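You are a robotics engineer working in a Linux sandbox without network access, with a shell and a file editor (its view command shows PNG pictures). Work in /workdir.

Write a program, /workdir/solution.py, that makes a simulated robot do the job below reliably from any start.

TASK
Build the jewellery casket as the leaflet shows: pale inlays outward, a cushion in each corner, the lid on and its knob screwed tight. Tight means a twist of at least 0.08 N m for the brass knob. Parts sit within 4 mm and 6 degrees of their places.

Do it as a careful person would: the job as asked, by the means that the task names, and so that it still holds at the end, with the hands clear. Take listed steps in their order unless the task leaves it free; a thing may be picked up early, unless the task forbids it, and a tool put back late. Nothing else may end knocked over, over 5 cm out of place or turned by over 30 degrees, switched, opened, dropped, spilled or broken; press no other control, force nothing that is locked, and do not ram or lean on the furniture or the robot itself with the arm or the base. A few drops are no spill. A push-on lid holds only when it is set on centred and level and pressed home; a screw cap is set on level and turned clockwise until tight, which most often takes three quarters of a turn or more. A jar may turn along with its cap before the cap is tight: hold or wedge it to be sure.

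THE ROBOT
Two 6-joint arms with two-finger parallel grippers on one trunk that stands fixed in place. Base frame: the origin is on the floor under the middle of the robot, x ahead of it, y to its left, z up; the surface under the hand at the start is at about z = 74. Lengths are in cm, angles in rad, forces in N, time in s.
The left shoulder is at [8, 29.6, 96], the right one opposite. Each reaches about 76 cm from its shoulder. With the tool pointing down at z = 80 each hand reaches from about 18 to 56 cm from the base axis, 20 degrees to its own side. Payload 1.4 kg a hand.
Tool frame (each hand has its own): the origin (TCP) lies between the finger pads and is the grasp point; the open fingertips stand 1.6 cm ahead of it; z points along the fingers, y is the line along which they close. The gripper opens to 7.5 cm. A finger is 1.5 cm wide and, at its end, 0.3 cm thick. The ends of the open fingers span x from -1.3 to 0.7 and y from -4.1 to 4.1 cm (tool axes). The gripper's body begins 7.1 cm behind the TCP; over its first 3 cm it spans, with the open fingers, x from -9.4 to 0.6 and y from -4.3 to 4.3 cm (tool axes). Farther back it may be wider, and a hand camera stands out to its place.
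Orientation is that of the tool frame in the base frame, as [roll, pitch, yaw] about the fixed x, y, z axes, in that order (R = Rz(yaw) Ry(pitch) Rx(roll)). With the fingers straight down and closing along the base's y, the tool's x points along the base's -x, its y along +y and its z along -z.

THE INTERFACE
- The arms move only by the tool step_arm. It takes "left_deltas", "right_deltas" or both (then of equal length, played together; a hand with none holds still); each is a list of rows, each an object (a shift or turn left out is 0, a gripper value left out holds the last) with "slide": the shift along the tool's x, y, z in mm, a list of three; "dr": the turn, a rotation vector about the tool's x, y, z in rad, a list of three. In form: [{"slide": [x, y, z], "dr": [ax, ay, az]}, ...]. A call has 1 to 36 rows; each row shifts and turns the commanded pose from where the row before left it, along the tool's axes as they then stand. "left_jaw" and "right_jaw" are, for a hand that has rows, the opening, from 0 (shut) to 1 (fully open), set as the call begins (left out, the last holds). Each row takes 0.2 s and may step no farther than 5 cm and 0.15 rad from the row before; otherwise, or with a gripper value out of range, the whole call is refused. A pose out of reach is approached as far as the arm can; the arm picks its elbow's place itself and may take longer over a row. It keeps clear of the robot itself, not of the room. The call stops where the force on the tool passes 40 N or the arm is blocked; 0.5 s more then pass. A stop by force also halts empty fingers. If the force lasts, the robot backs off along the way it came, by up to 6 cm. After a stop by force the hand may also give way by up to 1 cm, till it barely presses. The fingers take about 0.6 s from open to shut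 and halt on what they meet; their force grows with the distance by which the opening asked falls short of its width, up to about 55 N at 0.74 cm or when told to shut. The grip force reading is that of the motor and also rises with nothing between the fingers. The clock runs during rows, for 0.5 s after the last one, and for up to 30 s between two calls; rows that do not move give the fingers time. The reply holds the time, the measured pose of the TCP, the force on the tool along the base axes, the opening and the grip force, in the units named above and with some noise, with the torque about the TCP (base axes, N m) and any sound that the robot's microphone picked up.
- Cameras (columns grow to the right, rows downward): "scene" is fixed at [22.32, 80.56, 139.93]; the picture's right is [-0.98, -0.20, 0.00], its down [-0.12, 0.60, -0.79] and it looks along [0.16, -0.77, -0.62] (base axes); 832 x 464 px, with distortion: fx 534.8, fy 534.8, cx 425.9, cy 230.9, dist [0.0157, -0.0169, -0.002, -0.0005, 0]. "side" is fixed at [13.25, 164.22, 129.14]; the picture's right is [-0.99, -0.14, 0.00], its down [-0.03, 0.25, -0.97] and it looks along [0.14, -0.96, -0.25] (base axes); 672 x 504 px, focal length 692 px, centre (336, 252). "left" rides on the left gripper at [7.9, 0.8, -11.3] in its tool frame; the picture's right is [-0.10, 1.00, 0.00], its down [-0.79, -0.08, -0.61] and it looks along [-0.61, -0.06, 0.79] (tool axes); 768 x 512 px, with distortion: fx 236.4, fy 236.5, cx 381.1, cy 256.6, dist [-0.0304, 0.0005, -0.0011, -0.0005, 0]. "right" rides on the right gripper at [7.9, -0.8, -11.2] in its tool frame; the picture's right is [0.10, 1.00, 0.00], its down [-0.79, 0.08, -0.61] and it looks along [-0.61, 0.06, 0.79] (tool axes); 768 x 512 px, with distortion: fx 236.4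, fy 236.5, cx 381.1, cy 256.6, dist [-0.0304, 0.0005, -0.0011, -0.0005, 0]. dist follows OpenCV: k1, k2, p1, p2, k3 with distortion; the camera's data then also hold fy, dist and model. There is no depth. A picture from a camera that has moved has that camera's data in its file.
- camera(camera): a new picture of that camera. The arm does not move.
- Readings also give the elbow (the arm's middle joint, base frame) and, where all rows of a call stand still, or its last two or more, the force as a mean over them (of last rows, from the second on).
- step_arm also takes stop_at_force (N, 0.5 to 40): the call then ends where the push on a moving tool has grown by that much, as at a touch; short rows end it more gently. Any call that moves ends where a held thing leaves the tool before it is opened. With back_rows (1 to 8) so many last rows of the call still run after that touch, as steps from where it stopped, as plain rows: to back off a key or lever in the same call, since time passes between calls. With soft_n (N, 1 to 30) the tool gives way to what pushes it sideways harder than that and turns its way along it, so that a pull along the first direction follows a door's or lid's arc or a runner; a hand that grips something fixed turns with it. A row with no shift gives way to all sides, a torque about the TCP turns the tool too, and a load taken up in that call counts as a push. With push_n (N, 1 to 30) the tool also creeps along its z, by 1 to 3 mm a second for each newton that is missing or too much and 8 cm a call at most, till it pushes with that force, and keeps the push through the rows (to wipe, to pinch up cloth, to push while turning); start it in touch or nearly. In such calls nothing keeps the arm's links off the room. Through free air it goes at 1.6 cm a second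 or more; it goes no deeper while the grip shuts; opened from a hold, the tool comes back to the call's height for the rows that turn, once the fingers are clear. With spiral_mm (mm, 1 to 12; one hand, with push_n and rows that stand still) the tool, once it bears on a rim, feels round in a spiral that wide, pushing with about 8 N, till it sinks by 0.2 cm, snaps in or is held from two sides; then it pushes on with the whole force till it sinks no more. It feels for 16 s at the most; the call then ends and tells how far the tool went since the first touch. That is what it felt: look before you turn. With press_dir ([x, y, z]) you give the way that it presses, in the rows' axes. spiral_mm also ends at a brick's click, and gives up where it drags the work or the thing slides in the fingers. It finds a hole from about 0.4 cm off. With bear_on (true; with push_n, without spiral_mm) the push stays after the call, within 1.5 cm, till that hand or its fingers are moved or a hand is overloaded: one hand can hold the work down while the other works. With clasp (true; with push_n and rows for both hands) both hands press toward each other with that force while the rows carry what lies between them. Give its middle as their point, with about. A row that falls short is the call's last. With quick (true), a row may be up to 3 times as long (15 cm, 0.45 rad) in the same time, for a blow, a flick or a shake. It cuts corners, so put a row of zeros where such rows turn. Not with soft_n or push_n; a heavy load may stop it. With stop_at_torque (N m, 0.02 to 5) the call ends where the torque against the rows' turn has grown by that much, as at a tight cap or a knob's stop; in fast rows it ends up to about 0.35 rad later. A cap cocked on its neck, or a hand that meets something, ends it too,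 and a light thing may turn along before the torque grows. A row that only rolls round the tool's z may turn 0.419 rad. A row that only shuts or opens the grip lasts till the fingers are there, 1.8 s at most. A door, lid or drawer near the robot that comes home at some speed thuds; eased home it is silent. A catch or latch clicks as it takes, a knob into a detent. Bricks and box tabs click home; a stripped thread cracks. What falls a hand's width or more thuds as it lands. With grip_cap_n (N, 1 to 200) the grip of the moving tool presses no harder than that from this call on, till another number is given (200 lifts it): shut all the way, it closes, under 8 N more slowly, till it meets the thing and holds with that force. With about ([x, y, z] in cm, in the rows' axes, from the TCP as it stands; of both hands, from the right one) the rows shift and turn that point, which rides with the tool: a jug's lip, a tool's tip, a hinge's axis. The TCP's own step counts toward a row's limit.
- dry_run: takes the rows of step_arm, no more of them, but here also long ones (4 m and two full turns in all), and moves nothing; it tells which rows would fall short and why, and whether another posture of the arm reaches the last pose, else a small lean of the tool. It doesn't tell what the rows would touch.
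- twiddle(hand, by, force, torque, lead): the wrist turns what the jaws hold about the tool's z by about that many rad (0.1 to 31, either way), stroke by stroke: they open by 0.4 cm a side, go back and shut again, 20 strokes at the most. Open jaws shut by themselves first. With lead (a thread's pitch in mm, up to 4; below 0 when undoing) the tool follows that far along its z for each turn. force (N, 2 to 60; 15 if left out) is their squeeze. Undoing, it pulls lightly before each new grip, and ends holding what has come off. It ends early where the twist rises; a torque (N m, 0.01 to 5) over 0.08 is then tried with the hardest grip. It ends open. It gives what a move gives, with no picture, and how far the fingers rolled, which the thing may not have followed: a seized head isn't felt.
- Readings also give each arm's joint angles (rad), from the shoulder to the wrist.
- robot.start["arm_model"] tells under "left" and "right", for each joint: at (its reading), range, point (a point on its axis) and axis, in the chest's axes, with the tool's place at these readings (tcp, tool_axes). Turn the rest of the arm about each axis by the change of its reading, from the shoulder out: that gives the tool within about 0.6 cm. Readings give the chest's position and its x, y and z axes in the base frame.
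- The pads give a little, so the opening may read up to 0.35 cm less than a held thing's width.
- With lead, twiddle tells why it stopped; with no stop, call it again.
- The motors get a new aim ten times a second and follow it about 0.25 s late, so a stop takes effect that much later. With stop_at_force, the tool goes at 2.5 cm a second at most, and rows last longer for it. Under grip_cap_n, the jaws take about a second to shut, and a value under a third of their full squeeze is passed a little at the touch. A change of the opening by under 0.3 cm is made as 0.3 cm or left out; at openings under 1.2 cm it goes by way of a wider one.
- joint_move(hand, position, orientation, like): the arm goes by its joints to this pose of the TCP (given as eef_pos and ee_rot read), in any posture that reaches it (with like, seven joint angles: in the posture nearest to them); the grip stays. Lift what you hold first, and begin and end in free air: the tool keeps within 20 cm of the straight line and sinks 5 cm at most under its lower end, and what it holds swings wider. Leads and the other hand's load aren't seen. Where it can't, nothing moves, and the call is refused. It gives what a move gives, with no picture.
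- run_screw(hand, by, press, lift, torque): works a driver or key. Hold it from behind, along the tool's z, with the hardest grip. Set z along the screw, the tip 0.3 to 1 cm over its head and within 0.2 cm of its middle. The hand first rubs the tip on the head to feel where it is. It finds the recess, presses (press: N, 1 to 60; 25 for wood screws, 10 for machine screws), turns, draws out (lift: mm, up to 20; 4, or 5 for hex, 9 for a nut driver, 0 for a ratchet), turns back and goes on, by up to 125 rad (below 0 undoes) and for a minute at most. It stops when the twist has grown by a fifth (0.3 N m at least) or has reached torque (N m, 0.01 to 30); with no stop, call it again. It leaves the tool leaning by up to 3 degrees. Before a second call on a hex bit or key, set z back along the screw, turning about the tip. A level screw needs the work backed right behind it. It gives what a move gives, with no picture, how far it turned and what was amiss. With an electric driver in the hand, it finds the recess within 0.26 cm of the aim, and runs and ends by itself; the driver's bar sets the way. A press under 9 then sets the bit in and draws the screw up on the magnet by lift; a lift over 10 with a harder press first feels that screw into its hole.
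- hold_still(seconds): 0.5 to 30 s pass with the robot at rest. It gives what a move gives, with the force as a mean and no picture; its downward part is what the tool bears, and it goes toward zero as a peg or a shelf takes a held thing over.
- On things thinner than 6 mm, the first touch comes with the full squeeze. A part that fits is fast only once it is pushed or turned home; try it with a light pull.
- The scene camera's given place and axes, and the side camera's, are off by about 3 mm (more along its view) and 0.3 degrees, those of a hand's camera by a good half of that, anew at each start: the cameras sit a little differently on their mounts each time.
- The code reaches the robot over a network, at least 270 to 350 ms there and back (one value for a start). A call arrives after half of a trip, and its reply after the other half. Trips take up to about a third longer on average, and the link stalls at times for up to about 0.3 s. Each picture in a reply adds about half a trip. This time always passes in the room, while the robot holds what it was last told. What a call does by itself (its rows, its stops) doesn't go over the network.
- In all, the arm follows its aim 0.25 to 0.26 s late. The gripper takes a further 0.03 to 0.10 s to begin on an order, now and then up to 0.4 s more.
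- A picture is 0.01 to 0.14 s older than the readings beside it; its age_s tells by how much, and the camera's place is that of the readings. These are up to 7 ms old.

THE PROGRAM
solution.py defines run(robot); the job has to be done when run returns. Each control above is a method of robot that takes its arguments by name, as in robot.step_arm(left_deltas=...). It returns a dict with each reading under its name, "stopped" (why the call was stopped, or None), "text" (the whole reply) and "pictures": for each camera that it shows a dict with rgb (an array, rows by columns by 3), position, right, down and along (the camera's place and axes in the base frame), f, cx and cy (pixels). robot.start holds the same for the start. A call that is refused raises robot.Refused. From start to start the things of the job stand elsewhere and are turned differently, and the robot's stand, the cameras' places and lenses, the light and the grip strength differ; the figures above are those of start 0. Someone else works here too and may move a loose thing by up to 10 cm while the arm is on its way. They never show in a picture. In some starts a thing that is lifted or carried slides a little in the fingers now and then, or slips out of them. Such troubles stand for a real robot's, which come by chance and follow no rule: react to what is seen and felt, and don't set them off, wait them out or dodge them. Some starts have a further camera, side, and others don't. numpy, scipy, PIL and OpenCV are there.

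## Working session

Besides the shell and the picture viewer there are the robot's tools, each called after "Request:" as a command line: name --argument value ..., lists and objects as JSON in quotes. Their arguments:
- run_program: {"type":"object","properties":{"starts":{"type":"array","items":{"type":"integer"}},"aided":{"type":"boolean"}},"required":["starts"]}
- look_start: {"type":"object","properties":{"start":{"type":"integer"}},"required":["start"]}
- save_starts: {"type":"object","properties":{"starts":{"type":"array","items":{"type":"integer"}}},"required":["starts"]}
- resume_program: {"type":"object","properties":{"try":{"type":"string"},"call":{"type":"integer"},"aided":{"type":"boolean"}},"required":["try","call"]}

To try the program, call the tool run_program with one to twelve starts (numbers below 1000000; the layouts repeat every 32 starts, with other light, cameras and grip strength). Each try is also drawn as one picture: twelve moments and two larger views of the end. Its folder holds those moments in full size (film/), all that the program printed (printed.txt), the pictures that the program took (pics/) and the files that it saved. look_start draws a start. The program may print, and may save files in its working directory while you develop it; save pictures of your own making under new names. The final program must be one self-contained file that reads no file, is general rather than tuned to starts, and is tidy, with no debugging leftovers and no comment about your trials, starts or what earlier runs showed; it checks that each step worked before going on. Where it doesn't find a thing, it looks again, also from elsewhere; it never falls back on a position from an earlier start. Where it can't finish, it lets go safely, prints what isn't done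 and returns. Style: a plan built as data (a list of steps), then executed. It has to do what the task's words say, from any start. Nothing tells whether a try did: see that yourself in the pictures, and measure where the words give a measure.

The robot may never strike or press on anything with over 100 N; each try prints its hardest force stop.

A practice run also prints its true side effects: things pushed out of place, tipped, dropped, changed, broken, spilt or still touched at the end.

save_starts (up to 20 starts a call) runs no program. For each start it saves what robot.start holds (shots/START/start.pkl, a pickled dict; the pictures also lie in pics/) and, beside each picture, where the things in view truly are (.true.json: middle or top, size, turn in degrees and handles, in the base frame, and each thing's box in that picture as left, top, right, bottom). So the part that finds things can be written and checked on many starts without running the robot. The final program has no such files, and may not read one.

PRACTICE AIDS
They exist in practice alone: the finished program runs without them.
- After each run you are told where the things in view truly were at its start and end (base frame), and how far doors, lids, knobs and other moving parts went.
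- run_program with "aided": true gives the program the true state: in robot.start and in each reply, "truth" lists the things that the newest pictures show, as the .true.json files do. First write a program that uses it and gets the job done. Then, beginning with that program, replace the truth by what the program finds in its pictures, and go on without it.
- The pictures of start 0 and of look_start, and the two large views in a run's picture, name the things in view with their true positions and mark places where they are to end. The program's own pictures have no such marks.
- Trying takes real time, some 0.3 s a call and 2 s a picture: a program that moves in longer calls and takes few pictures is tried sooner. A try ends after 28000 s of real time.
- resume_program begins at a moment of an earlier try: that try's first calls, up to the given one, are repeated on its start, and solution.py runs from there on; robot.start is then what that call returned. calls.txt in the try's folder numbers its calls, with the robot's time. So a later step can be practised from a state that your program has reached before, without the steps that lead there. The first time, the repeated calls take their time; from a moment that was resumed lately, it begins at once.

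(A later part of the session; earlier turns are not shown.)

```bash
cd /workdir; cat src/job.py; cat build.py
```

```text
from work import *

# ---------------------------------------------------------------- the job

# What is done, to which part, and to how many of it: the leaflet's steps in their order, with the mat slid
# within easy reach once the posts stand, and slid back at the end.
PLAN = [('secure', 'post', 4), ('clear', 'mat', 1), ('draw', 'mat', 1), ('fit', 'post', 4),
        ('fit', 'long panel', 2), ('fit', 'short panel', 2), ('fit', 'long divider', 1), ('fit', 'cross divider', 2),
        ('fit', 'cushion', 4), ('fit', 'lid', 1), ('fit', 'knob', 1), ('tighten', 'knob', 1),
        ('fit', 'lid with knob', 1), ('push_back', 'mat', 1)]
# The actions that only make the others easier: the job goes on if one of them fails.
AIDS = ('secure', 'clear', 'draw')
# Where each hand looks over its side of the bench from: x, y from the base, z, yaw and pitch.
LOOKOUTS = np.array([(-14, 22, 98, 0, 0), (-9, 24, 93, -75, 0), (-14, 4, 94, 15, 10), (-6, 2, 92, -60, 5)])
# How they are varied from one survey to the next.
ELSEWHERE = np.array([(0, 0, 0, 0, 0), (5, 8, -1, 20, 10), (-4, -3, 2, -20, -5)])
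# How much trouble one step may take before it is given up.
PATIENCE = 8


class Job:
    def __init__(self, robot):
        self.robot, self.world, self.hands, self.busy = robot, None, [], []
        self.surveys, self.troubled = 0, None

    def begin(self):
        """Finds the bench and everything on it."""
        for _ in range(3):
            S = find_bench(View(self.robot.camera(camera='scene')['pictures']['scene']))
            if S is not None:
                break
        else:
            raise Trouble('the mat is not found')
        self.world = World(S)
        self.hands = [Hand(self.robot, side, self.world) for side in ('left', 'right')]
        self.busy = list(self.hands)
        views = self.survey()
        self.world.bodies.append(find_leaflet(S, views, self.world.bodies))
        self.search(views)

    def use(self, hand):
        """Gets every other hand out of the way."""
        for other in self.busy:
            if other is not hand:
                other.travel(frame((27, other.sense * 47, 100), downward(other.sense * 0.3)), 88)
        self.busy = [hand] if hand else []

    def survey(self):
        """Pictures of the whole bench, from the fixed camera and from both hands."""
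        world = self.world
        self.use(None)
        views = [self.hands[0].overview()]
        for hand in self.hands[::-1]:
            self.use(hand)
            for x, y, z, yaw, pitch in LOOKOUTS + ELSEWHERE[self.surveys % len(ELSEWHERE)]:
                place = (np.clip(world.S[0, 3] + x, 30, 44), world.S[1, 3] + hand.sense * y, z)
                with suppress(Unreachable):
                    hand.travel(hand.raised(frame(place, downward(hand.sense * yaw * DEG, pitch * DEG))), 88)
                    views.append(hand.look())
        self.surveys += 1
        return [view for view in views if view.sure]

    def search(self, views):
        """Looks in the views for the strewn parts whose places are not known."""
        world = self.world
        for name, count in STREWN.items():
            missing = count - sum(b.name == name for b in world.bodies)
            if missing:
                world.bodies += find_loose(world.S, views, world.bodies, name, KINDS[name].shape, missing)

    def find_all(self, *names):
        """Searches the bench anew if the place of any strewn part of these names is not known."""
        if any(sum(b.name == name for b in self.world.bodies) < STREWN.get(name, 0) for name in names):
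            self.search(self.survey())

    def miss(self, name):
        """Forgets what was known of the loose parts of that name, and searches the bench anew."""
        for body in self.world.loose(name):
            body.barred = []
            if name in STREWN:
                self.world.bodies.remove(body)
        self.search(self.survey())
        raise Missing(f'no {name} is found that a hand can bring to its place')

    def make(self, move):
        """Carries a move out, with a second go at placing a part that is still in the hand."""
        note('move', move.hand.side, move.body.middle(), move.target[:3, 3], move.final, move.body.skew / DEG, 'tool', Rotation.from_matrix((move.target @ move.pinch)[:3, :3] @ DOWN).as_euler('xyz') / DEG)  # dev
        self.use(move.hand)
        try:
            pick(move.hand, move.body, move.pinch)
            try:
                place(move)
            except Trouble as trouble:
                if isinstance(trouble, Unreachable) or not move.hand.held:
                    raise
                note('TROUBLE (again)', trouble)  # dev
                move.hand.rise()
                place(move)
        except Unreachable:
            move.body.barred.append((move.hand, move.grasp))
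            raise

    def fit(self, name, count):
        """Brings one part of that name into its seat, or nearer to it; true once so many are seated."""
        if len(self.world.fitted(name)) >= count:
            return True
        checkpoint(self, name)  # dev
        self.find_all(name)
        self.make(choose(self.hands, self.world.loose(name)) or self.miss(name))

    def secure(self, name, count):
        """Seats one part that would topple on the sliding mat; true once no more can be seated as the mat lies."""
        checkpoint(self, name)  # dev
        self.find_all(name)
        move = choose(self.hands, self.world.loose(name))
        return not move or self.make(move)

    def clear(self, *_):
        """Takes one part out of the way that the mat will slide; true once that way is clear."""
        world = self.world
        if working_shift(world).any():
            self.find_all(*STREWN)
        bodies = in_the_way(world, working_shift(world))
        if not bodies:
            return True
        checkpoint(self, bodies[0].name)  # dev
        self.make(next(filter(None, (shelve(self.hands, body) for body in bodies)), None) or self.miss(bodies[0].name))

    def slide(self, shift):
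        """Slides the mat, and searches anew for things that lay against it or may have toppled."""
        world = self.world
        checkpoint(self, 'mat')  # dev
        hand, T = best_haul(self.hands, shift)
        self.use(hand)
        before = world.S
        unsteady = world.loose('post') + [b for b in world.loose('cushion') if not world.rides(b) and b.T[2, 2] < 0.99]
        try:
            haul(hand, T, shift)
        finally:
            self.use(None)
            track_bench(hand, (T + world.S - before)[:3, 3])
        world.bodies = [b for b in world.bodies if b not in unsteady]
        if unsteady:
            self.search(self.survey())

    def draw(self, *_):
        """Draws the mat within easy reach of both hands; true once it is there, or if its way is not clear."""
        shift = working_shift(self.world)
        return not shift.any() or in_the_way(self.world, shift) or self.slide(shift)

    def push_back(self, *_):
        """Pushes the mat back, all but a little way that keeps it off the leaflet; true once it is there."""
        way = apply(self.world.table.T, MAT_MIDDLE) - apply(self.world.S, MAT_MIDDLE)
        return np.linalg.norm(way) < 3.3 or self.slide(way - 1.5 * X)

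    def tighten(self, name, count):
        """Screws the knob tight, from when on it is one part with the lid."""
        if not self.fit(name, count):
            return False
        checkpoint(self, 'tighten')  # dev
        (lid,), (knob,) = self.world.fitted('lid'), self.world.fitted(name)
        hand, *stroke = best_stroke(self.hands, knob)
        self.use(hand)
        try:
            screw(hand, knob, *stroke)
        finally:
            hand.set_jaw(3.8)
        hand.rise()
        self.world.bodies.remove(knob)
        lid.name = 'lid with knob'
        check_lid(hand, lid)
        return True

    def recover(self):
        """Gets the hands clear and empty, if there has been a trouble."""
        for hand in self.busy if self.troubled else ():
            if not hand.held and hand.squeeze > 3:
                hand.set_jaw(hand.gap + 1.2)
            hand.rise()
            if hand.held:
                put_down(hand)
        self.troubled = None

    def carry_out(self, action, name, count):
        """Works at a step of the plan till it is done, starting afresh after each trouble."""
        patience = PATIENCE / (1 + (action in AIDS))
        while patience > 0:
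            try:
                self.recover()
                if getattr(self, action)(name, count):
                    return
                patience -= 0.2
            except Trouble as trouble:
                note('TROUBLE', trouble)  # dev
                self.troubled, patience = trouble, patience - trouble.weight
        if action not in AIDS:
            raise self.troubled or Trouble(f'the {name} takes too many moves')

    def withdraw(self):
        """Sets down whatever is still held, leaves the mat where it was, and takes the hands away from the work."""
        for action in self.recover, lambda: self.world and self.carry_out(*PLAN[-1]), lambda: self.use(None):
            with suppress(Trouble, self.robot.Refused):
                action()


def run(robot):
    robot = Spy(robot)  # dev
    job, steps = Job(robot), list(PLAN)
    try:
        if restore(job, robot): Job.begin = lambda self: None  # dev
        job.begin()
        while steps:
            job.carry_out(*steps[0])
            steps.pop(0)
        note('DONE')  # dev
    except (Trouble, robot.Refused) as trouble:
        note('GIVEUP', trouble)  # dev
        job.troubled = trouble
        print(f'Stopped, since {trouble}. Not done:', ', '.join(f'{action} {name}' for action, name, _ in steps))
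    except Exception:  # dev
        import traceback; note('CRASH', traceback.format_exc().replace('\n', ' | ')[-700:])  # dev
    finally:
        job.withdraw()
        robot.save()  # dev
"""Joins src/*.py into one self-contained file: build.py [out]"""
import re,sys
ORDER='geom solid kit see find arm room hand plan work job'.split()
HEAD='''"""Builds the jewellery casket as its leaflet shows, with two soft arms and their cameras.

A model of the kit is fitted to the pictures: that finds the parts, and tells where each hand truly is.
PLAN, near the end of this file, lists the steps; Job carries them out and checks each one.
"""
'''
imports,body=set(),[]
for m in ORDER:
    lines=[]
    for l in open(f'/workdir/src/{m}.py').read().split('\n'):
        if l.rstrip().endswith('# dev'): continue
        if re.match(r'(from \S+ )?import ',l):
            if not re.match(r'from (%s|devtools) '%'|'.join(ORDER),l): imports.add(l)
            continue
        lines.append(l)
    body.append('\n'.join(lines).strip('\n'))
std=sorted(l for l in imports if not re.search('numpy|scipy|cv2',l)); third=sorted(imports-set(std),key=lambda l:(l.startswith('from'),l))
text=HEAD+'\n'.join(std)+'\n\n'+'\n'.join(third)+'\n\n'+'\n\n\n'.join(body)+'\n'
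open(sys.argv[1] if len(sys.argv)>1 else '/workdir/solution.py','w').write(text)
compile(text,'solution','exec'); print(len(text.split('\n')),'lines')
```

```bash
cd /workdir; cat src/work.py
```

```text
from plan import *

# ---------------------------------------------------------------- taking and placing parts

# The play of a part in its seat, and the height from which one that is well inside drops home by itself.
CLEARANCE, SEATED = 0.055, 0.8
# How far a held part may have shifted and turned in the fingers between two looks.
IN_HAND = [0.06, 0.04, 0.05, 0.006, 0.01, 0.008]
# The grip under which the fingers slip round a tight knob, and the twist that shows it to be tight (N, N m).
TWIST_GRIP, TIGHT = 16, 0.11


class Search:
    """Where a seat may truly be against where it is seen: across, along and turned, in its own frame."""

    def __init__(self, half):
        self.half = half
        spread = np.array([0.04, 0.04, min(0.025 / half[1], 0.015)])
        self.guesses = np.random.default_rng(0).standard_t(3, (1500, 3)) * spread
        self.weight = np.ones(len(self.guesses))

    def chance(self, tried, blur):
        """For each attempt and each guess, how likely the part is to go in."""
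        off = np.abs(tried[:, None] - self.guesses)
        excess = off[..., :2] + off[..., 2:] * self.half[::-1] - CLEARANCE
        return (0.5 - 0.5 * np.tanh(excess / blur)).prod(-1)

    def best(self):
        options = self.guesses[:300] * (1, 1, 0.7)
        return options[(self.chance(options, 0.04) @ self.weight).argmax()]

    def blocked(self, tried):
        self.weight *= 1 - 0.85 * self.chance(tried[None], 0.025)[0]


def fit_in_place(body, views, bodies, sigma, prior=None):
    """Fits a part that should be at rest close to a known pose; gives how well the views bear it out."""
    align(body, views, bodies, [body], sigma, (6, 3, 2), prior)
    return merit(body, views, bodies)


def hides_felt(view, body, bodies):
    """Whether the felt that lies behind a body is indeed hidden."""
    lo, hi = body.shape.bounds
    P, eye = apply(body.T, lo + (hi - lo) * grid(*[np.arange(0.15, 0.9, 0.1)] * 3)), view.T[:3, 3]
    P, others = P[view.shows(P)], [b for b in bodies if b is not body]
    length, material, _, _ = cast(others, eye, P - eye)
    P = P[(material == FELT) & (length > 1)]
    return len(P) < 20 or view.sample(view.project(P)[None], felt_and_velvet(view))[0, :, 0].mean() < 0.55


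def inspect(hand, body):
    """Looks at a part from close by, and puts its pose right."""
    world, view, before, grooves = hand.world, hand.look(), body.T, body.grooves
    if body.name in STREWN:
        refine(world.S, body, [view], world.bodies, span=0.45 if view.sure else 1.35)
        if body.merit < 0.15:
            other = Body(body.name, body.shape, before)
            refine(world.S, other, [view], [b for b in world.bodies if b is not body] + [other], resting_poses(world.S, other), 1.35)
            if other.merit > max(0.21, body.merit + 0.12):
                body.T, body.merit, body.grooves = other.T, other.merit, other.grooves
        # A thing that a search has found again where it was doubted is there, however poorly it shows from here.
        there = (body.merit > 0.03 or agreement(body, [view], world.bodies)[1] < 15
                 or any(apart(before, T)[0] < 0.8 for T in world.doubted))
    else:
        sigma = [0.1, 0.1, 0.01, 0.002, 0.002 if body.shape is LID else 0.03, 0.02]
        body.merit = fit_in_place(body, [view], world.bodies, sigma)
        there = hides_felt(view, body, world.bodies)
    note('inspect', body.name, there, body.merit, body.grooves, agreement(body, [view], world.bodies)[1], twist(before, body.T) * MM, body=body)  # dev
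    if not there:
        world.bodies.remove(body)
        world.doubted.append(before)
        raise Trouble(f'the {body.name} is not where it was seen')
    if body.merit < 0.03:
        body.T, body.grooves = before, grooves
    distance, angle = apart(before, body.T)
    if distance > 1.5 or angle > 0.3:
        raise Replan(f'the {body.name} lies otherwise than it seemed')


def fit_held(hand, sigma):
    """Looks how the held part lies in the hand; sigma is along and about the tool's axes at the pads."""
    check_grip(hand)
    body, bodies, views = hand.held, hand.world.bodies, [hand.look(), hand.overview()]
    tool, pad = views[0].tool, inv(hand.grip) @ PAD
    R = pad[:3, :3]
    root = np.block([[R, np.cross(pad[:3, 3], R.T).T], [np.zeros((3, 3)), R]]) * sigma
    worth = fit_in_place(body, views, bodies, root)
    if body.name == 'cushion':
        onto_button(body, views[0], bodies)
    note('held', worth, twist(hand.grip @ pad, inv(tool) @ body.T @ pad) * MM, body=body)  # dev
    hand.grip = inv(tool) @ body.T
    return views


def pick(hand, body, pinch):
    """Takes a part and lifts it clear."""
    kind = KINDS[body.name]

    def goal():
        pose = skewed(body.T, pinch, body.skew)
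        lean, cost = stance(hand, kind, pose, pinch, (0, 1.5), pinch[:3, 3])
        if np.isinf(cost):
            raise Unreachable(f'the {body.name} is out of reach that way')
        return leant(hand, pose, (pinch @ PAD)[:3, 3], lean) @ pinch

    hand.commands(hand.route(goal()))
    hand.rebase()
    hand.travel(hand.raised(goal()), jaw=kind.opening + 2 * abs(body.skew))
    inspect(hand, body)
    hand.go(hand.raised(goal(), apply(body.T, body.shape.P)[:, 2].max() + 0.5), step=1.2)
    inspect(hand, body)
    T = goal()
    hand.go(shifted(T, 0.2 * (body.name == 'lid') * Z), step=0.8)
    hand.nudge(T, within=0.1, landing=False)
    if body.name == 'lid' or hand.tool[2, 3] < T[2, 3] - 0.25:
        hand.swing(T[2, 3] - hand.tool[2, 3] - 0.35 * (body.name == 'lid'), np.eye(4))
        hand.relax()
    hand.look()
    pad, lean = inv(hand.tool) @ body.T @ pinch @ PAD, apart(body.T @ pinch, T)[1]
    if kind.thin and lean > 3 * DEG:
        # A hard grip would wedge a leaning board in its slot: it is drawn out lightly first.
        hand.set_jaw(0, 3)
        outward = unit((T[:3, 2] - body.T[:3, :3] @ pinch[:3, 2]) * (1, 1, 0))
        hand.go(shifted(hand.tool, 1.8 * Z + 0.25 * outward), step=0.06, free=False)
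        note('drawn', lean / DEG, hand.gap, hand.squeeze)  # dev
    hand.set_jaw(0, kind.force)
    if not kind.fits(hand.gap):
        hand.set_jaw(kind.opening)
        raise Trouble(f'the fingers did not close on the {body.name}')
    squared = frame(pad[:3, 3] * (1, 0, 1), ry(np.arctan2(pad[0, 2], pad[2, 2])))
    hand.hold(body, squared @ inv(pinch @ PAD))
    hand.go(shifted(hand.tool, 1.5 * Z), step=0.5, free=False)
    hand.rise()
    fit_held(hand, [0.1, 0.05, 0.08 + lean / 2, 0.01, 0.01, 0.015])


def aim(hand, seat, level, views):
    """The seat as the parts that take the held one at that level truly stand."""
    world, gates = hand.world, KINDS[hand.held.name].gates
    _, name, points = ([gates[0]] + [gate for gate in gates if gate[0] > level - 0.4])[-1]
    if not name:
        return seat
    points, shifts = apply(seat, np.c_[points, np.full(len(points), gates[0][0])]), []
    for point in points:
        host = min(world.fitted(name), key=lambda b: np.linalg.norm(b.middle() - point))
        if views[0].sure:
            fit_in_place(host, views, world.bodies, [0.03, 0.03, 0.005, 0.003, 0.003, 0.1 / host.shape.bounds[1, 1] / 4], host.T)
        shifts.append(apply(host.T @ inv(host.seat), point) - point)
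    arms, shifts = (points - points.mean(0)) * (1, 1, 0), np.array(shifts) * (1, 1, 0)
    turn = np.cross(arms, shifts)[:, 2].sum() / ((arms ** 2).sum() + 1e-6)
    note('aim', name, shifts[:, :2].ravel() * 10, turn / DEG)  # dev
    return twisted(seat, np.r_[shifts.mean(0), 0, 0, turn])


def height(hand, seat):
    """How far the highest end of the held part's lower edge is above the seat."""
    ends = hand.held.shape.bounds[1, 1] * np.array([-Y, Y])
    return apply(hand.tool @ hand.grip, ends)[:, 2].max() - seat[2, 3]


def check_grip(hand):
    """Makes sure that the fingers still have what they took."""
    body = hand.held
    if hand.gap < KINDS[body.name].width and not KINDS[body.name].fits(hand.gap):
        hand.held, hand.load = None, np.zeros(3)
        hand.world.bodies.remove(body)
        raise Trouble(f'the {body.name} has slipped from the fingers')


def sink(hand, seat, rider):
    """Lowers the held part into its seat for as long as it follows; gives the height at which it stays."""
    for _ in range(8):
        level = max(height(hand, seat) - 1.4, -0.45)
        hand.go(shifted(seat, level * Z) @ inv(rider), step=0.3, free=False)
        note('sink', level, height(hand, seat), hand.force)  # dev
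        if level < -0.4 or height(hand, seat) > level + 0.6:
            break
    hand.look(learn=False)
    return hand.held.T[2, 3] - seat[2, 3]


def shake_down(hand, seat, rider, level):
    """Sinks the held part; where it sticks well inside, it is lifted a little and let down at places round about."""
    left = sink(hand, seat, rider)
    for k in range(1, 15):
        if SEATED < left < level - 1.1:
            aside = shifted(seat, 0.09 * np.sqrt(k) * rz(2.4 * k) @ X)
            hand.go(shifted(aside, (left + 0.5) * Z) @ inv(rider), step=0.3, free=False)
            left = sink(hand, aside, rider)
            note('shaken', k, left * 10, twist(np.eye(4), inv(seat) @ hand.held.T) * MM)  # dev
    return left


def hover(hand, seat, level, slant):
    """Brings the held part just over a level above its seat; gives the seat as it is seen from there."""
    for _ in range(2):
        J = hand.chain.jacobian(hand.q, hand.grip[:3, 3])
        hand.go(shifted(seat, level * Z + 0.6 * J[:3, 1] / J[2, 1]) @ inv(hand.grip @ slant), step=0.4)
        target = aim(hand, seat, level, fit_held(hand, IN_HAND))
        if apart(hand.held.T @ slant, shifted(target, level * Z))[0] < 1.5:
            break
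    return target


def insert(hand, seat):
    """Feels the held part into its seat: sets it down where the seat most likely is, till it goes in."""
    body, kind = hand.held, KINDS[hand.held.name]
    level, half = kind.gates[0][0], body.shape.bounds[1, :2] if body.name != 'post' else np.full(2, 0.43)
    lean, _ = stance(hand, kind, seat, inv(hand.grip), (0, level + 0.8), np.zeros(3))
    slant = inv(leant(hand, seat, np.zeros(3), lean)) @ seat
    hand.travel(shifted(seat, (level + 1.6) * Z) @ inv(hand.grip @ slant))
    fit_held(hand, IN_HAND)
    search, drift, target, misfits = Search(half), np.zeros(3), None, 0
    note('insert', body.name, 'lean', lean / DEG, 'q', hand.q)  # dev
    for attempt in range(20):
        if target is None or attempt % 6 == 0:
            target = hover(hand, seat, level, slant)
        entry, rider, wish = shifted(target, level * Z), hand.grip @ slant, search.best()
        x, y, yaw = wish - drift
        hand.nudge(entry @ frame((x, y, 0), rz(yaw)), rider, 0.03 + 0.002 * half[1], half[1])
        hand.swing(-height(hand, entry) - 0.7, rider)
        check_grip(hand)
        read = twist(np.eye(4), inv(entry) @ hand.tool @ rider)  # dev
        landed = twist(np.eye(4), inv(entry) @ hand.look(learn=False).tool @ rider)
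        note('landed', 'wish', wish * (10, 10, 57), 'seen', landed * MM, 'read', read[:3] * 10, body=body)  # dev
        before, top = height(hand, entry), landed[2] + kind.thin * half[1] * abs(landed[3])
        if top > -0.33:
            hand.swing(-1.2 if kind.thin else -1.5, rider)
        given = before - height(hand, entry)
        entered = given > 0.35 or top - given < -0.33
        left = level + landed[2]
        if entered:
            left = sink(hand, target, rider) if lean else shake_down(hand, target, rider, level)
        note('pushed', given * 10)  # dev
        if entered: note('sunk', attempt, left * 10, twist(np.eye(4), inv(target) @ body.T) * MM, body=body)  # dev
        if left < min(SEATED, level - 0.35) or lean and left < level - 0.45:
            return left
        if entered:
            hand.go(shifted(hand.tool, max(level + 0.8 - left, 0.6) * Z), step=0.3, free=False)
            target, misfits = None, misfits + 1
            if misfits > 1:
                break
        elif 0.25 < landed[2] < 1.5:
            # It has touched down early, so it has slid down in the fingers.
            hand.grip, target = inv(hand.tool) @ shifted(hand.tool @ hand.grip, -landed[2] * Z), None
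        search.blocked(landed[[0, 1, 5]])
        drift += (landed[[0, 1, 5]] - wish).clip(-0.15, 0.15) / min(attempt + 2, 4)
    raise Trouble(f'the {body.name} does not go in')


def lower(hand, T):
    """Brings the held part down onto bare felt."""
    hand.travel(shifted(T, 1.5 * Z) @ inv(hand.grip))
    fit_held(hand, IN_HAND)
    hand.go(shifted(T, 0.5 * Z) @ inv(hand.grip), step=0.4)
    hand.nudge(T, hand.grip, 0.1)
    hand.swing(-height(hand, T) - 0.2, hand.grip)


def outward(world, seat):
    """The way from a seat toward its corner of the casket."""
    return world.S[:3, :3] @ unit(np.sign(apply(inv(world.S), seat[:3, 3]) * (1, 1, 0)))


def lower_cushion(hand, seat):
    """Brings the held cushion down between the walls of its corner, as deep as the fingers can follow."""
    out = outward(hand.world, seat)
    hand.travel(shifted(seat, (PANEL_TALL + 1.2) * Z - 0.28 * out) @ inv(hand.grip))
    fit_held(hand, IN_HAND)
    hand.go(shifted(seat, (DIVIDER_TALL + 0.7) * Z - 0.2 * out) @ inv(hand.grip), step=0.4, free=False)
    fit_held(hand, IN_HAND)
    hand.nudge(shifted(seat, DIVIDER_TALL * Z + 0.12 * out), hand.grip, 0.05)
    hand.swing(RIM_Z - 0.35 - apply(hand.tool, hand_corners(hand.gap))[:, 2].min(), hand.grip)
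    note('dropping', twist(seat, hand.tool @ hand.grip) * MM, out)  # dev


def press(hand, body, point, depth=0.9):
    """Pushes shut fingers down on a point of a part, aiming so much deeper; gives how high over it they stay."""
    def awkwardness(T):
        effort = strain(hand, T) + strain(hand, hand.raised(T, clear)) + 12 * (1 + T[2, 2]) + apart(hand.tool, T)[1]
        return effort + 20 * max(0, 0.4 - hand.world.room(T, 0, 0, others)[0]) if effort < np.inf else effort

    others, clear = hand.world.cloud(point, [body], 20), max(hand.lowest(hand.tool), hand.world.ceiling())
    T = min(pinches([point + 0.8 * Z], range(-180, 180, 20), range(0, 41, 10), (0.1, 0, 1.6)), key=awkwardness)
    hand.travel(hand.raised(T, clear), clear, jaw=0, grip_cap_n=8)
    hand.look()
    hand.go(shifted(T, -(0.8 + depth) * Z), step=0.4, free=False)
    high = hand.lowest(hand.look(learn=False).tool) - point[2]
    note('pressed', body.name, depth, high * 10, twist(T, hand.tool)[:2] * 10, hand.force, 'pitch', np.arccos(-T[2, 2]) / DEG)  # dev
    hand.rise()
    return high


def press_home(hand, body, seat):
    """Presses a post or a board down, and feels whether it stands as high as it should."""
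    high = press(hand, body, apply(seat, body.shape.bounds[1, 2] * Z))
    if high > 0.3:
        body.T = shifted(seat, high * Z)
        raise Trouble(f'the {body.name} has not gone all the way down')
    if high < -0.55 and body.name == 'post' and body.merit < 0.05:
        hand.world.bodies.remove(body)
        raise Trouble('the post has not stayed where it was put')


def bed_down(hand, cushion, seat):
    """Feels whether a cushion lies flat in its corner; if it is caught on a divider, it is pushed down on that side."""
    top, inward = apply(seat, CUSHION_TALL * Z), -outward(hand.world, seat)
    for depth in 1, 2, 2.8, None:
        if press(hand, cushion, top + 0.6 * inward) < 0.3:
            return
        for turn in (0.8, -0.8) if depth else ():
            press(hand, cushion, top + 1.2 * rz(turn) @ inward, depth)
    print('A cushion does not lie flat in its corner.')


def start_thread(hand, seat):
    """Lets the held knob down over its stud and gives it a first turn."""
    level = KINDS['knob'].gates[0][0]
    hand.travel(shifted(seat, (level + 1.6) * Z) @ inv(hand.grip))
    fit_held(hand, IN_HAND)
    for x, y in (0, 0), (0.2, 0), (-0.2, 0), (0, 0.2), (0, -0.2), (0, 0):
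        target = hover(hand, seat, level, np.eye(4))
        hand.nudge(shifted(target, (x, y, level)), hand.grip, 0.05)
        hand.swing(-height(hand, target) - 0.5, hand.grip)
        hand.look(learn=False)
        note('landed', twist(target, hand.held.T) * MM, body=hand.held)  # dev
        if hand.held.T[2, 3] < target[2, 3] + level - 0.07:
            turns = [target @ frame(0.2 * Z, rz(-angle * DEG)) @ inv(hand.grip) for angle in range(5, 46, 5)]
            return hand.follow([T for T in turns if strain(hand, T) < np.inf] or turns[:1], free=False)
    raise Trouble('the knob does not go onto its stud')


def knob_height(hand, knob):
    """Looks how high the knob stands on its stud."""
    world, view = hand.world, hand.look()
    lid, = world.fitted('lid')
    lid.T = frame((*lid.T[:2, 3], lid.seat[2, 3]), rz(heading(lid.T)))
    fit_in_place(lid, [view], world.bodies, [0.2, 0.2, 0.01, 0.002, 0.002, 0.04])
    knob.T = lid.T @ frame((LID_TOP + 0.25) * Z)
    knob.merit = fit_in_place(knob, [view], world.bodies, [0.03, 0.03, 0.4, 0.01, 0.01, 0.01])
    note('knob', (knob.T[2, 3] - lid.T[2, 3] - LID_TOP) * 10, knob.merit, 'lid', merit(lid, [view], world.bodies), twist(lid.seat, lid.T) * MM, body=knob)  # dev
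    return knob.T[2, 3] - lid.T[2, 3] - LID_TOP


def best_stroke(hands, knob):
    """The hand that turns the knob most easily, its pinch, and the angles at which a stroke begins and ends."""
    world, options = hands[0].world, []
    axis, cloud = frame(knob.T[:3, 3]), world.cloud(knob.T[:3, 3], [knob])
    for hand, pinch in product(hands, pinches([2.05 * Z], [0], range(0, 46, 5), (0, 0, 1.1))):
        ring = [axis @ frame(R=rz(angle * DEG)) @ pinch for angle in range(-180, 181, 15)]
        costs = [strain(hand, shifted(T, Z)) for T in ring]
        costs = [cost if cost < 20 and min(world.room(T, 2.4, 3.6, cloud)) > 0.3 else np.inf for cost, T in zip(costs, ring)]
        options += [(max(costs[k:k + n + 1]) + 12 * (1 + pinch[2, 2]) + 24 / n, hand, pinch, 15 * (k + n) - 180, 15 * k - 180)
                    for n in range(2, 9) for k in range(25 - n)]
    cost, *stroke = min(options, key=lambda option: option[0])
    if np.isinf(cost):
        raise Trouble('no hand can turn the knob')
    return stroke


def screw(hand, knob, pinch, first, last):
    """Turns the knob clockwise, stroke by stroke, till it is down and has twice stood up to the twist."""
    lid, = hand.world.fitted('lid')

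    def poses(start, end, step=4):
        axis = frame((*(lid.T[:2, 3] + lid.seat[:2, 3]) / 2, lid.seat[2, 3] + LID_TOP))
        return [axis @ frame(R=rz(angle * DEG)) @ pinch for angle in np.linspace(start, end, 2 + abs(end - start) // step)[1:]]

    note('screw', hand.side, np.arccos(-pinch[2, 2]) / DEG, first, last)  # dev
    hand.travel(shifted(poses(first, first)[0], 2.2 * Z), jaw=3.6)
    knob_height(hand, knob)
    hand.go(poses(first, first)[0], step=0.6)
    start, twists, held, down = first, [], 0, 0
    for k in range(13 * 360 // (first - last)):
        if k % 5 == 4:
            hand.rebase()
        gap = knob_height(hand, knob)
        down += (first - last) * (gap < 0.05 and knob.merit > 0.1)
        if gap < 0.16 and held > 1 or down > 900:
            return
        hand.set_jaw(0, TWIST_GRIP)
        if not KINDS['knob'].fits(hand.gap):
            raise Trouble('the fingers did not close on the knob')
        hand.follow(poses(start, last), free=False)
        twists.append(hand.reply[hand.side + '_torque'][2])
        held = held + 1 if len(twists) > 2 and twists[-1] > np.median(twists[:-1]) + TIGHT else 0
        note('stroke', len(twists), twists[-1], held, hand.gap, hand.squeeze, (hand.command - hand.q)[5] * 1e3, hand.force)  # dev
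        hand.relax()
        hand.set_jaw(3.6)
        start = last + 30 if held else first
        hand.follow(poses(last, start, 7))
    raise Trouble('the knob does not get tight')


def check_lid(hand, lid):
    """Looks whether the lid still sits well; if not, it finds how it lies and counts it as loose."""
    world, views, seat = hand.world, [hand.look(), hand.overview()], lid.seat
    starts = [shifted(seat, z * Z) @ frame(R=rz(yaw * DEG)) for z, turns in ((0, range(-6, 7, 3)), (0.5, range(-30, 10, 3)))
              for yaw in turns]
    worth = fit_in_place(lid, views, world.bodies, [0.3, 0.3, 0.1, 0.01, 0.01, 0.05])
    if worth < 0.15:
        best_fit(lid, views, world.bodies, starts, shifts(2, 0.2), [0.2, 0.2, 0.2, 0.03, 0.03, 0.03])
    off = twist(seat, lid.T)
    note('lid', worth, merit(lid, views, world.bodies), off * MM, body=lid)  # dev
    if np.hypot(*off[:2]) > 0.22 or abs(off[5]) > 3.5 * DEG or off[2] > 0.2:
        lid.seat = None


def settle(hand, body, target):
    """Looks where a part that was let go at a target has come to rest."""
    world, views = hand.world, [hand.look(), hand.overview()]
    body.T = target
    body.merit, seen = fit_in_place(body, views, world.bodies, [0.15, 0.15, 0.02, 0.005, 0.005, 0.05]), body.T
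    note('left', body.name, body.merit, twist(target, seen) * MM, body=body)  # dev
    if body.name == 'post' and body.merit > 0:
        turn_by_grooves(body, views, world.bodies, body.T[:3, :3] @ body.grooves)
        note('grooves', body.grooves, apart(body.T, seen)[1] / DEG)  # dev
        if apart(body.T, seen)[1] > 1:
            raise Replan('the post has its grooves elsewhere than it seemed')


def check_seated(hand, body, seat):
    """Makes sure, by look or by touch, that a part which was let go is in its seat."""
    if body.shape is LID:
        body.T = body.seat = seat
        return check_lid(hand, body)
    if body.name == 'knob':
        if knob_height(hand, body) > 0.75 or body.merit < 0.05:
            raise Trouble('the knob has not stayed on its stud')
    elif body.name == 'cushion':
        body.T = seat
        with suppress(Unreachable):
            bed_down(hand, body, seat)
    else:
        settle(hand, body, seat)
        with suppress(Unreachable):
            press_home(hand, body, seat)
    body.seat = seat


def place(move):
    """Puts the held part at its target, lets go, and checks that it stays there."""
    hand, body, target = move.hand, move.body, move.target
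    kind, left = KINDS[body.name], 0
    if not move.final:
        lower(hand, target)
    elif body.name == 'cushion':
        lower_cushion(hand, target)
    elif body.name == 'knob':
        start_thread(hand, target)
    else:
        left = insert(hand, target)
    if left > SEATED:
        # The board leans in the mouth of its grooves: pushed upright between loose fingers, it slides down.
        across, sine = target[:3, 0], abs(body.T[:3, 2] @ target[:3, 0])
        way = across * ((target[:3, 3] - apply(hand.tool, PAD[:3, 3])) @ across)
        hand.let_go(kind.width + 0.45 + 1.7 * sine)
        hand.go(shifted(hand.tool, way + 0.3 * unit(way)), step=0.15)
        hand.set_jaw(kind.opening)
    else:
        hand.let_go(kind.opening - 0.7 * move.final)
    hand.rise(hand.world.ceiling() + 0.5)
    (check_seated if move.final else settle)(hand, body, target)


def haul(hand, T, shift):
    """Takes the mat by its holed strip at T and slides it, pulling as hard as that turns out to take."""
    world = hand.world
    hand.rebase()
    hand.travel(hand.raised(T), jaw=4.4)
    for goal in hand.raised(T, STRIP_Z + 0.6), T:
        hand.look()
        hand.go(goal, step=0.8)
    hand.set_jaw(0)
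    start = hand.tool
    try:
        for _ in range(45):
            done = (hand.tool - start)[:3, 3] * (1, 1, 0)
            step = (shift - done) * min(1, 1.5 / np.linalg.norm(shift - done))
            if (shift - done) @ unit(shift) < 0.4 or not 2.3 < hand.gap < 3.5 or np.linalg.norm(hand.load) > 30:
                break
            hand.follow(between(shifted(start, done), shifted(start, done + step), 0.3), free=False)
            hand.load = hand.load + 1.3 * (done + step - (hand.tool - start)[:3, 3]) * (1, 1, 0)
            note('hauled', twist(start, hand.tool) * MM, hand.load, hand.force, hand.gap)  # dev
    finally:
        world.move_bench(shifted(world.S, (hand.tool - start)[:3, 3] * (1, 1, 0)))
        hand.load = np.zeros(3)
        hand.relax()
        hand.set_jaw(4.4)
        hand.rise()


def track_bench(hand, pivot):
    """Looks with the fixed camera how the mat has turned about the point that it was slid by."""
    world, view = hand.world, hand.overview(aligned=False)
    guess, sigma = world.S, [0.5, 0.5, 0.001, 0.0001, 0.0001, 0.03]
    starts = [frame(pivot, rz(angle * DEG)) @ frame(-pivot) @ guess for angle in np.arange(-15, 15.1, 1.5)]
    best_fit(world.bench, [view], [world.table, world.bench], starts, shifts(1.2, 0.3), sigma)
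    for _ in range(2):
        world.move_bench(frame(world.bench.T[:3, 3] * (1, 1, 0), rz(heading(world.bench.T))))
        share, count = align(world.bench, [view], world.bodies, [world.bench], sigma, (3, 2))
    world.move_bench(frame(world.bench.T[:3, 3] * (1, 1, 0), rz(heading(world.bench.T))))
    note('tracked', share, count, twist(guess, world.S) * MM, 'S', world.S[:2, 3], heading(world.S) / DEG)  # dev
    if share < 0.4:
        raise Trouble('the mat is not seen where it should be')


def put_down(hand):
    """Stands the held part on bare felt, wherever the hand does so most easily, or else where it was taken from."""
    body, world = hand.held, hand.world
    check_grip(hand)

    def awkwardness(T):
        tool = T @ inv(hand.grip)
        room, above = world.room(tool, hand.gap, KINDS[body.name].opening, world.cloud(T[:3, 3], [body]))
        return strain(hand, tool) + strain(hand, shifted(tool, 2 * Z)) + 30 * (room < 0.15 or above < 0.1)

    spots = free_spots(world, body, [frame(R=rz(yaw * DEG)) for yaw in range(0, 360, 30)], 5)
    place(Move(hand, body, 0, min([hand.taken_from] + spots, key=lambda T: 25 if T is hand.taken_from else awkwardness(T)), False))
```

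```bash
cd /workdir; cat src/hand.py; cat src/devtools.py
```

```text
from room import *

# ---------------------------------------------------------------- a hand that sees where it is

CAMERA_PLACE = np.array([7.9, 0.78, -11.22])


class Trouble(Exception):
    """A step went wrong in a way that calls for a new look and another attempt."""
    weight = 1


class Missing(Trouble):
    """A part is not found, or not where a hand can take it."""
    weight = 2


class Replan(Trouble):
    """Nothing went wrong, but the step has to be planned anew."""
    weight = 0.25


class Unreachable(Replan):
    """A move was not begun, since the arm could not make it."""


class Hand(Arm):
    """An arm with its camera and what it holds (held, at grip in the tool frame)."""

    def __init__(self, robot, side, world):
        super().__init__(robot, side)
        self.world, self.held, self.grip, self.taken_from = world, None, None, None
        self.sense, picture = 1 if side == 'left' else -1, robot.start['pictures'][side]
        told = View(picture).told
        self.told_mount = frame(CAMERA_PLACE * (1, self.sense, 1), self.chain.forward(self.q)[:3, :3].T @ told[:3, :3])
        self.mount, self.open_pictures = self.told_mount, []
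        self.misreadings, self.bite, self.stickiness = [], BITE.copy(), 0.004
        world.hands.append(self)
        self.catch_up(told)
        self.fit_mount(picture)

    def fit_mount(self, picture):
        """Finds how the camera truly sits from the open fingers, which stay sharp in the mean of the first pictures."""
        if self.gap > 7.4 and len(self.open_pictures) < 5:
            self.open_pictures.append(picture['rgb'])
            view = View({**picture, 'rgb': np.mean(self.open_pictures, 0)})
            view.T, root = self.told_mount, np.diag(np.repeat([1 / 0.15, 1 / 0.003], 3))
            share, _ = align_edges(view, [view], finger_edges, root, (7, 5, 3, 2), self.told_mount)
            if share > 0.5:
                self.mount = view.T
            note('mount', self.side, share, twist(self.told_mount, view.T) * MM)  # dev

    def reaches(self, q, margin=0.04):
        limits = self.chain.limits
        return q[2] > 0.2 + 2 * margin and (q > limits[:, 0] + margin).all() and (q < limits[:, 1] - margin).all()

    def lowest(self, T):
        """Height of the lowest point of the hand and what it holds."""
        P = hand_corners(self.gap)
        if self.held:
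            P = np.vstack([P, apply(self.grip, grid(*self.held.shape.bounds.T))])
        return apply(T, P)[:, 2].min()

    def raised(self, T, height=None):
        """T lifted till all is above that height or the ceiling, and leant as far as it takes to stay within reach."""
        height = self.world.ceiling() if height is None else height
        for _ in range(40):
            T = shifted(T, max(0, height - self.lowest(T)) * Z)
            q = self.joints_for(T)
            if q[2] > 0.33 and q[3] < self.chain.limits[3, 1] - 0.06:
                break
            T = twisted(T, np.r_[0, 0, 0, -0.02 * rz(q[0])[:, 1]])
        return T

    def commands(self, poses):
        """Joint commands that take the tool through true poses, leading every joint by its friction.

        Also gives the joints at the end, and the way that each turned last.
        """
        q, slack, way, commands = self.q, self.slack, np.zeros(6), []
        last = ([self.tool] + poses)[-2]
        if (np.array(apart(last, poses[-1])) > (0.5, 0.03)).any():
            poses = poses[:-1] + [twisted(last, twist(last, poses[-1]) * f) for f in (0.7, 0.92, 1)]
        for T in poses:
            new = self.joints_for(T, np.clip(slack + (self.joints_for(T, slack) - q) / BACKLASH, -1, 1))
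            if not self.reaches(new, 0.01):
                raise Unreachable(f'the {self.side} arm cannot reach that far')
            slack, way = np.clip(slack + (new - q) / BACKLASH, -1, 1), np.clip(way + (new - q) / 0.002, -1, 1)
            q = new
            commands.append(q + self.lead(q, way))
        slight = len(poses) < 12 and apart(self.tool, poses[-1])[0] < 3 and body_distance(poses[-1]) > 5
        if not slight and not self.permits(commands):
            raise Unreachable(f'the {self.side} arm would not be let there')
        return commands, q, way

    def follow(self, poses, free=True, **options):
        """Takes the tool through true poses; where it is free it must arrive, and is left at ease."""
        commands, q, way = self.commands(poses)
        self.play(commands + free * [commands[-1], q + self.lead(q, 0.5 * way)], **options)
        note('follow', self.side, len(poses), 'q err', ((self.q - q) * 1e3).round(), q=q, got=self.q, way=way, F=self.force)  # dev
        if free and self.short_of(q, 0.8, 0.035):
            way = np.clip((q - self.q) / 0.005, -1, 1)
            self.play([q + self.lead(q, share * way) for share in (1, 1, 1, 0.5)])
            note('made up', ((self.q - q) * 1e3).round())  # dev
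        if free and self.short_of(q, 1.8, 0.06):
            self.astray = True
            raise Trouble(f'the {self.side} arm did not arrive')

    def short_of(self, q, distance, angle):
        return (np.array(apart(self.chain.forward(self.q), self.chain.forward(q))) > (distance, angle)).any()

    def play(self, commands, **options):
        stopped = self.send(commands, **options)
        if stopped:
            raise Trouble(f'the {self.side} arm was stopped: {stopped}')

    def go(self, goal, step=1.5, **options):
        """Moves the tool along a straight line."""
        self.follow(between(self.tool, goal, step), **options)

    def route(self, goal, height=None):
        """Poses up, across above everything on the table, and down to the goal."""
        here = self.tool
        A, B = self.raised(here, height), self.raised(goal, height)
        a, b = self.joints_for(A), self.joints_for(B)
        n = int(max(apart(A, B)[0] / 3, np.abs(b - a).max() / 0.11)) + 2
        across = [self.raised(self.calibration.tool(a + (b - a) * f, self.slack), height)
                  for f in np.interp(np.arange(1, n), (0, 1, n - 1, n), (0, 0.4 / n, 1 - 0.4 / n, 1))]
        for k, T in enumerate(across):
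            while body_distance(across[k]) < min(2.5, max(body_distance(A), body_distance(B))):
                across[k] = self.raised(shifted(across[k], 0.3 * X), height)
        up = between(here, A, 1.2) if A[2, 3] > here[2, 3] else []
        down = between(B, goal, 1.2) if B[2, 3] > goal[2, 3] + 0.1 else []
        return [self.raised(T, 0) for T in up + across + [B] + down]

    def travel(self, goal, height=None, **options):
        self.follow(self.route(goal, height), **options)

    def rise(self, height=None):
        """Lifts the hand straight up, clear of everything."""
        poses = [self.raised(T, 0) for T in between(self.tool, self.raised(self.tool, height), 0.8)]
        self.follow(poses, free=False)
        if self.astray:
            self.rebase()

    def catch_up(self, told):
        """Takes in a slip of the joints since the last reading, which the camera's told place shows."""
        T = told @ inv(self.told_mount)
        self.misreadings.append(T[:3, 3] - self.chain.forward(self.q)[:3, 3])
        usual = np.median(self.misreadings, 0)
        if len(self.misreadings) > 3 and np.linalg.norm(self.misreadings[-1] - usual) > 0.09:
            note('slipped', self.side, 10 * (self.misreadings[-1] - usual))  # dev
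            self.turn_to(self.chain.inverse(shifted(T, -usual)))

    def look(self, learn=True):
        """Takes a picture and finds from the bench in it where the tool truly is."""
        world, picture = self.world, self.robot.camera(camera=self.side)['pictures'][self.side]
        view = View(picture)
        self.catch_up(view.told)
        self.fit_mount(picture)
        guess = self.tool
        view.T = guess @ self.mount
        view.mask_out([apply(guess, P) for P in gripper_solids(self.gap)], 9)
        if self.held:
            self.held.T = guess @ self.grip
        firm = [b for b in world.bodies if b.firm]
        sights = len(self.calibration.sights)
        for rough in (False, True) if sights > 1 else (True,):
            view.T = guess @ self.mount
            if rough:
                aim_roughly(view, world.bodies)
            sigma = [1, 1, 1, 0.1, 0.1, 0.1] if rough or sights < 4 else [0.4, 0.4, 0.4, 0.02, 0.02, 0.02]
            share, count = align(view, [view], world.bodies, firm, sigma, (24, 12, 6, 3, 2) if rough else (10, 5, 3, 2))
            view.sure = share > 0.5 and count > 60
            if view.sure:
                break
        if not view.sure:
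            view.T = guess @ self.mount
        view.tool = view.T @ inv(self.mount)
        if self.held:
            self.held.T = view.tool @ self.grip
        if view.sure and learn:
            self.calibration.learn(self.q, self.slack, view.tool)
        note('look', self.side, round(share, 2), count, twist(guess, view.tool) * MM, view=view)  # dev
        return view

    def solids(self):
        """The corners of the convex pieces of the whole arm."""
        points, ball = self.chain.joints(self.q)[0], 4.2 * unit(grid(*[(-1, 0, 1)] * 3))
        links = [np.vstack([a + ball, b + ball]) for a, b in zip(points[1:4], points[2:5])]
        return links + [apply(self.tool, P) for P in gripper_solids(self.gap) + [grid(*bounds.T) for bounds in HOUSING[1:]]]

    def overview(self, aligned=True):
        """A picture from the fixed camera, with both arms masked."""
        world = self.world
        view = View(self.robot.camera(camera='scene')['pictures']['scene'])
        view.T = view.told if world.scene is None else world.scene
        view.mask_out([P for hand in world.hands for P in hand.solids()], 3)
        if not aligned:
            note('scene', view=view)  # dev
            return view
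        firm = [b for b in world.bodies if b.firm]
        for reaches in ((4, 2), (10, 6, 3, 2))[world.scene is None:]:
            share, _ = align(view, [view], world.bodies, firm, [1, 1, 1, 0.01, 0.01, 0.01], reaches)
            if share > 0.6:
                break
        world.scene = view.T
        note('scene', round(share, 2), view=view)  # dev
        return view

    def nudge(self, goal, rider=np.eye(4), within=0.03, length=0., landing=True):
        """Brings a frame that rides with the tool over the goal, by jolts of the joints that rub least.

        For a landing it aims so that the shoulder's swing will set the frame down on the goal.
        """
        weight = np.array([100, 100, 0, 10, 10, max(40, 100 * length)])
        log = []  # dev
        for k in range(16):
            J, miss = self.chain.jacobian(self.q, rider[:3, 3]), twist(self.tool @ rider, goal)
            if landing and miss[2] > -0.25:
                self.swing(0.65 + miss[2], rider)
                log.append('^')  # dev
                continue
            slope = landing * J[:2, 1] / J[2, 1]
            miss[:2], J[:2] = miss[:2] - slope * miss[2], J[:2] - slope[:, None] * J[2]
            off = np.hypot(*miss[:2]) + 0.7 * max(length, 0.4) * abs(miss[5])
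            log.append(round(off * 10, 1))  # dev
            if off < within * (1 + k / 12):
                break
            if off > 2.5:
                raise Trouble(f'the {self.side} hand does not come where it is sent')
            A = np.vstack([J[:, LIGHT] * weight[:, None], np.diag([1500, 100, 100, 100])])
            turn = np.linalg.lstsq(A, np.r_[miss * weight, np.zeros(4)], rcond=None)[0]
            way = np.sign(turn) * (np.abs(turn) * np.linalg.norm(A[:6], axis=0) > 40 * within)
            turn = np.abs(turn) + (1 - way * self.slack[LIGHT]) * PLAY[LIGHT]
            before, ease, jolt = self.q, self.command.copy(), np.zeros(6)
            ease[LIGHT] = (self.q + self.lead(self.q, 0))[LIGHT]
            jolt[LIGHT] = way * (self.bite + np.minimum(turn / JOLT_SHARE, turn + 0.016))
            self.play([ease + jolt, ease + jolt * np.minimum(1, np.bincount(LIGHT, 0.7 * turn) / (np.abs(jolt) + 1e-9))])
            short = (turn - way * (self.q - before)[LIGHT]) * np.abs(way) * (turn < 0.012)
            self.bite = (self.bite + np.clip(0.5 * short, -0.002, 0.002)).clip(BITE - 0.008, BITE + 0.012)
            NOTES.append((STATE['calls'], ('jolt',), dict(side=self.side, q=before, way=way, turn=turn, jolt=jolt, got=self.q - before)))  # dev
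        note('nudged', *log, 'hover', -10 * miss[2])  # dev

    def swing(self, rise, rider):
        """Swings the shoulder alone, so far as takes the rider up by that much; after a rise it is left at ease."""
        turn, before = rise / self.chain.jacobian(self.q, rider[:3, 3])[2, 1], self.q[1]
        commands = np.tile(self.command, (8, 1))
        commands[:, 1] = before + self.lead(self.q, np.sign(turn))[1] + np.minimum(np.arange(8) / 4, 1) * turn
        commands[:, 1] -= self.stickiness * (rise > 0)
        commands[-1, 1] = before + turn + self.lead(self.q, 0)[1]
        self.play(commands[:8 if rise > 0 else 6])
        if rise > 0:
            self.stickiness = np.clip(self.stickiness + 0.4 * (self.q[1] - before - turn), -0.004, 0.02)

    def relax(self):
        """Takes all push off the joints."""
        self.play([self.q + self.lead(self.q, 0)])

    def set_jaw(self, opening, force=200):
        """Opens or shuts the fingers and waits till they are there."""
        stopped = self.send([self.command] * (7 if force < 200 else 4), jaw=opening, grip_cap_n=force)
        if stopped or self.gap > opening + 0.15 and self.squeeze < 0.6 * min(force, 40) or self.gap < opening - 0.3:
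            self.play([self.command] * 6, jaw=opening)
        note('jaw', opening, force, '->', self.gap, self.squeeze)  # dev

    def hold(self, body, grip):
        self.held, self.grip, self.load = body, grip, 0.006 * body.shape.volume * Z
        body.firm, self.taken_from = False, body.T

    def let_go(self, opening):
        """Opens the fingers, with the arm at ease."""
        self.held.T = self.tool @ self.grip
        self.held, self.load = None, np.zeros(3)
        self.relax()
        self.set_jaw(opening)
"""Development only: logging. Lines that end in '# dev' are stripped by build.py."""
import numpy as np, pickle, time, zlib
np.set_printoptions(precision=2,suppress=True,linewidth=200)
MM=np.array([10,10,10,57.3,57.3,57.3])
NOTES=[]; STATE=dict(calls=0,shots=0,quiet=False)
def note(*a,**k):
    if 'view' in k:
        v=k.pop('view'); k['T']=v.T.copy(); k['mask']=zlib.compress(np.packbits(v.mask).tobytes()); k['shot']=STATE['shots']; v.call=STATE['calls']
    if 'body' in k:
        b=k.pop('body'); k['name']=b.name; k['pose']=b.T.copy(); k['of_shot']=STATE['shots']
    NOTES.append((STATE['calls'],a,k))
    if not STATE['quiet']:
        with open('notes.txt','a') as f: print(f"[{STATE['calls']}]",*[round(float(x),3) if isinstance(x,(float,np.floating)) else x for x in a],file=f)
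class Spy:
    def __init__(s,robot): s._r=robot; s.start=robot.start; s.Refused=robot.Refused; s.log=[]
    def __getattr__(s,n):
        if n.startswith('__'): raise AttributeError(n)
        f=getattr(s._r,n)
        def g(**k):
            STATE['calls']+=1; STATE['shots']+=n=='camera'; r=f(**k); s.log.append((n,k,{a:b for a,b in r.items() if a!='pictures'}))
            t=[l for l in r['text'].split('\n') if not l.startswith(('stops so far','time_s','left_','right_','chest','left joints','right joints'))]
            if n not in('camera','dry_run') and t or 'short' in r['text']: note('TEXT',t)
            return r
        return g
    def save(s): pickle.dump(dict(log=s.log,start=s.start,notes=NOTES),open('log.pkl','wb'))
class _P(pickle.Pickler):
    def persistent_id(s,o):
        if isinstance(o,Spy): return 'robot'
        if type(o).__name__=='Shape':
            import kit; return [n for n,v in vars(kit).items() if v is o][0]
        if type(o).__name__=='View': return 'view'
def checkpoint(job,label=''):
    note('CHECKPOINT',label)
    with open(f"ck{STATE['calls']:04d}.pkl",'wb') as f: _P(f).dump(job.__dict__)
def restore(job,robot):
    import kit,json
    if robot.start['time_s']<1: return False
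    path=json.load(open('/workdir/resume.json'))['file']
    class U(pickle.Unpickler):
        def persistent_load(s,n): return robot if n=='robot' else None if n=='view' else getattr(kit,n)
    job.__dict__.update(U(open(path,'rb')).load()); STATE['calls']=int(path[-8:-4])
    return True
```

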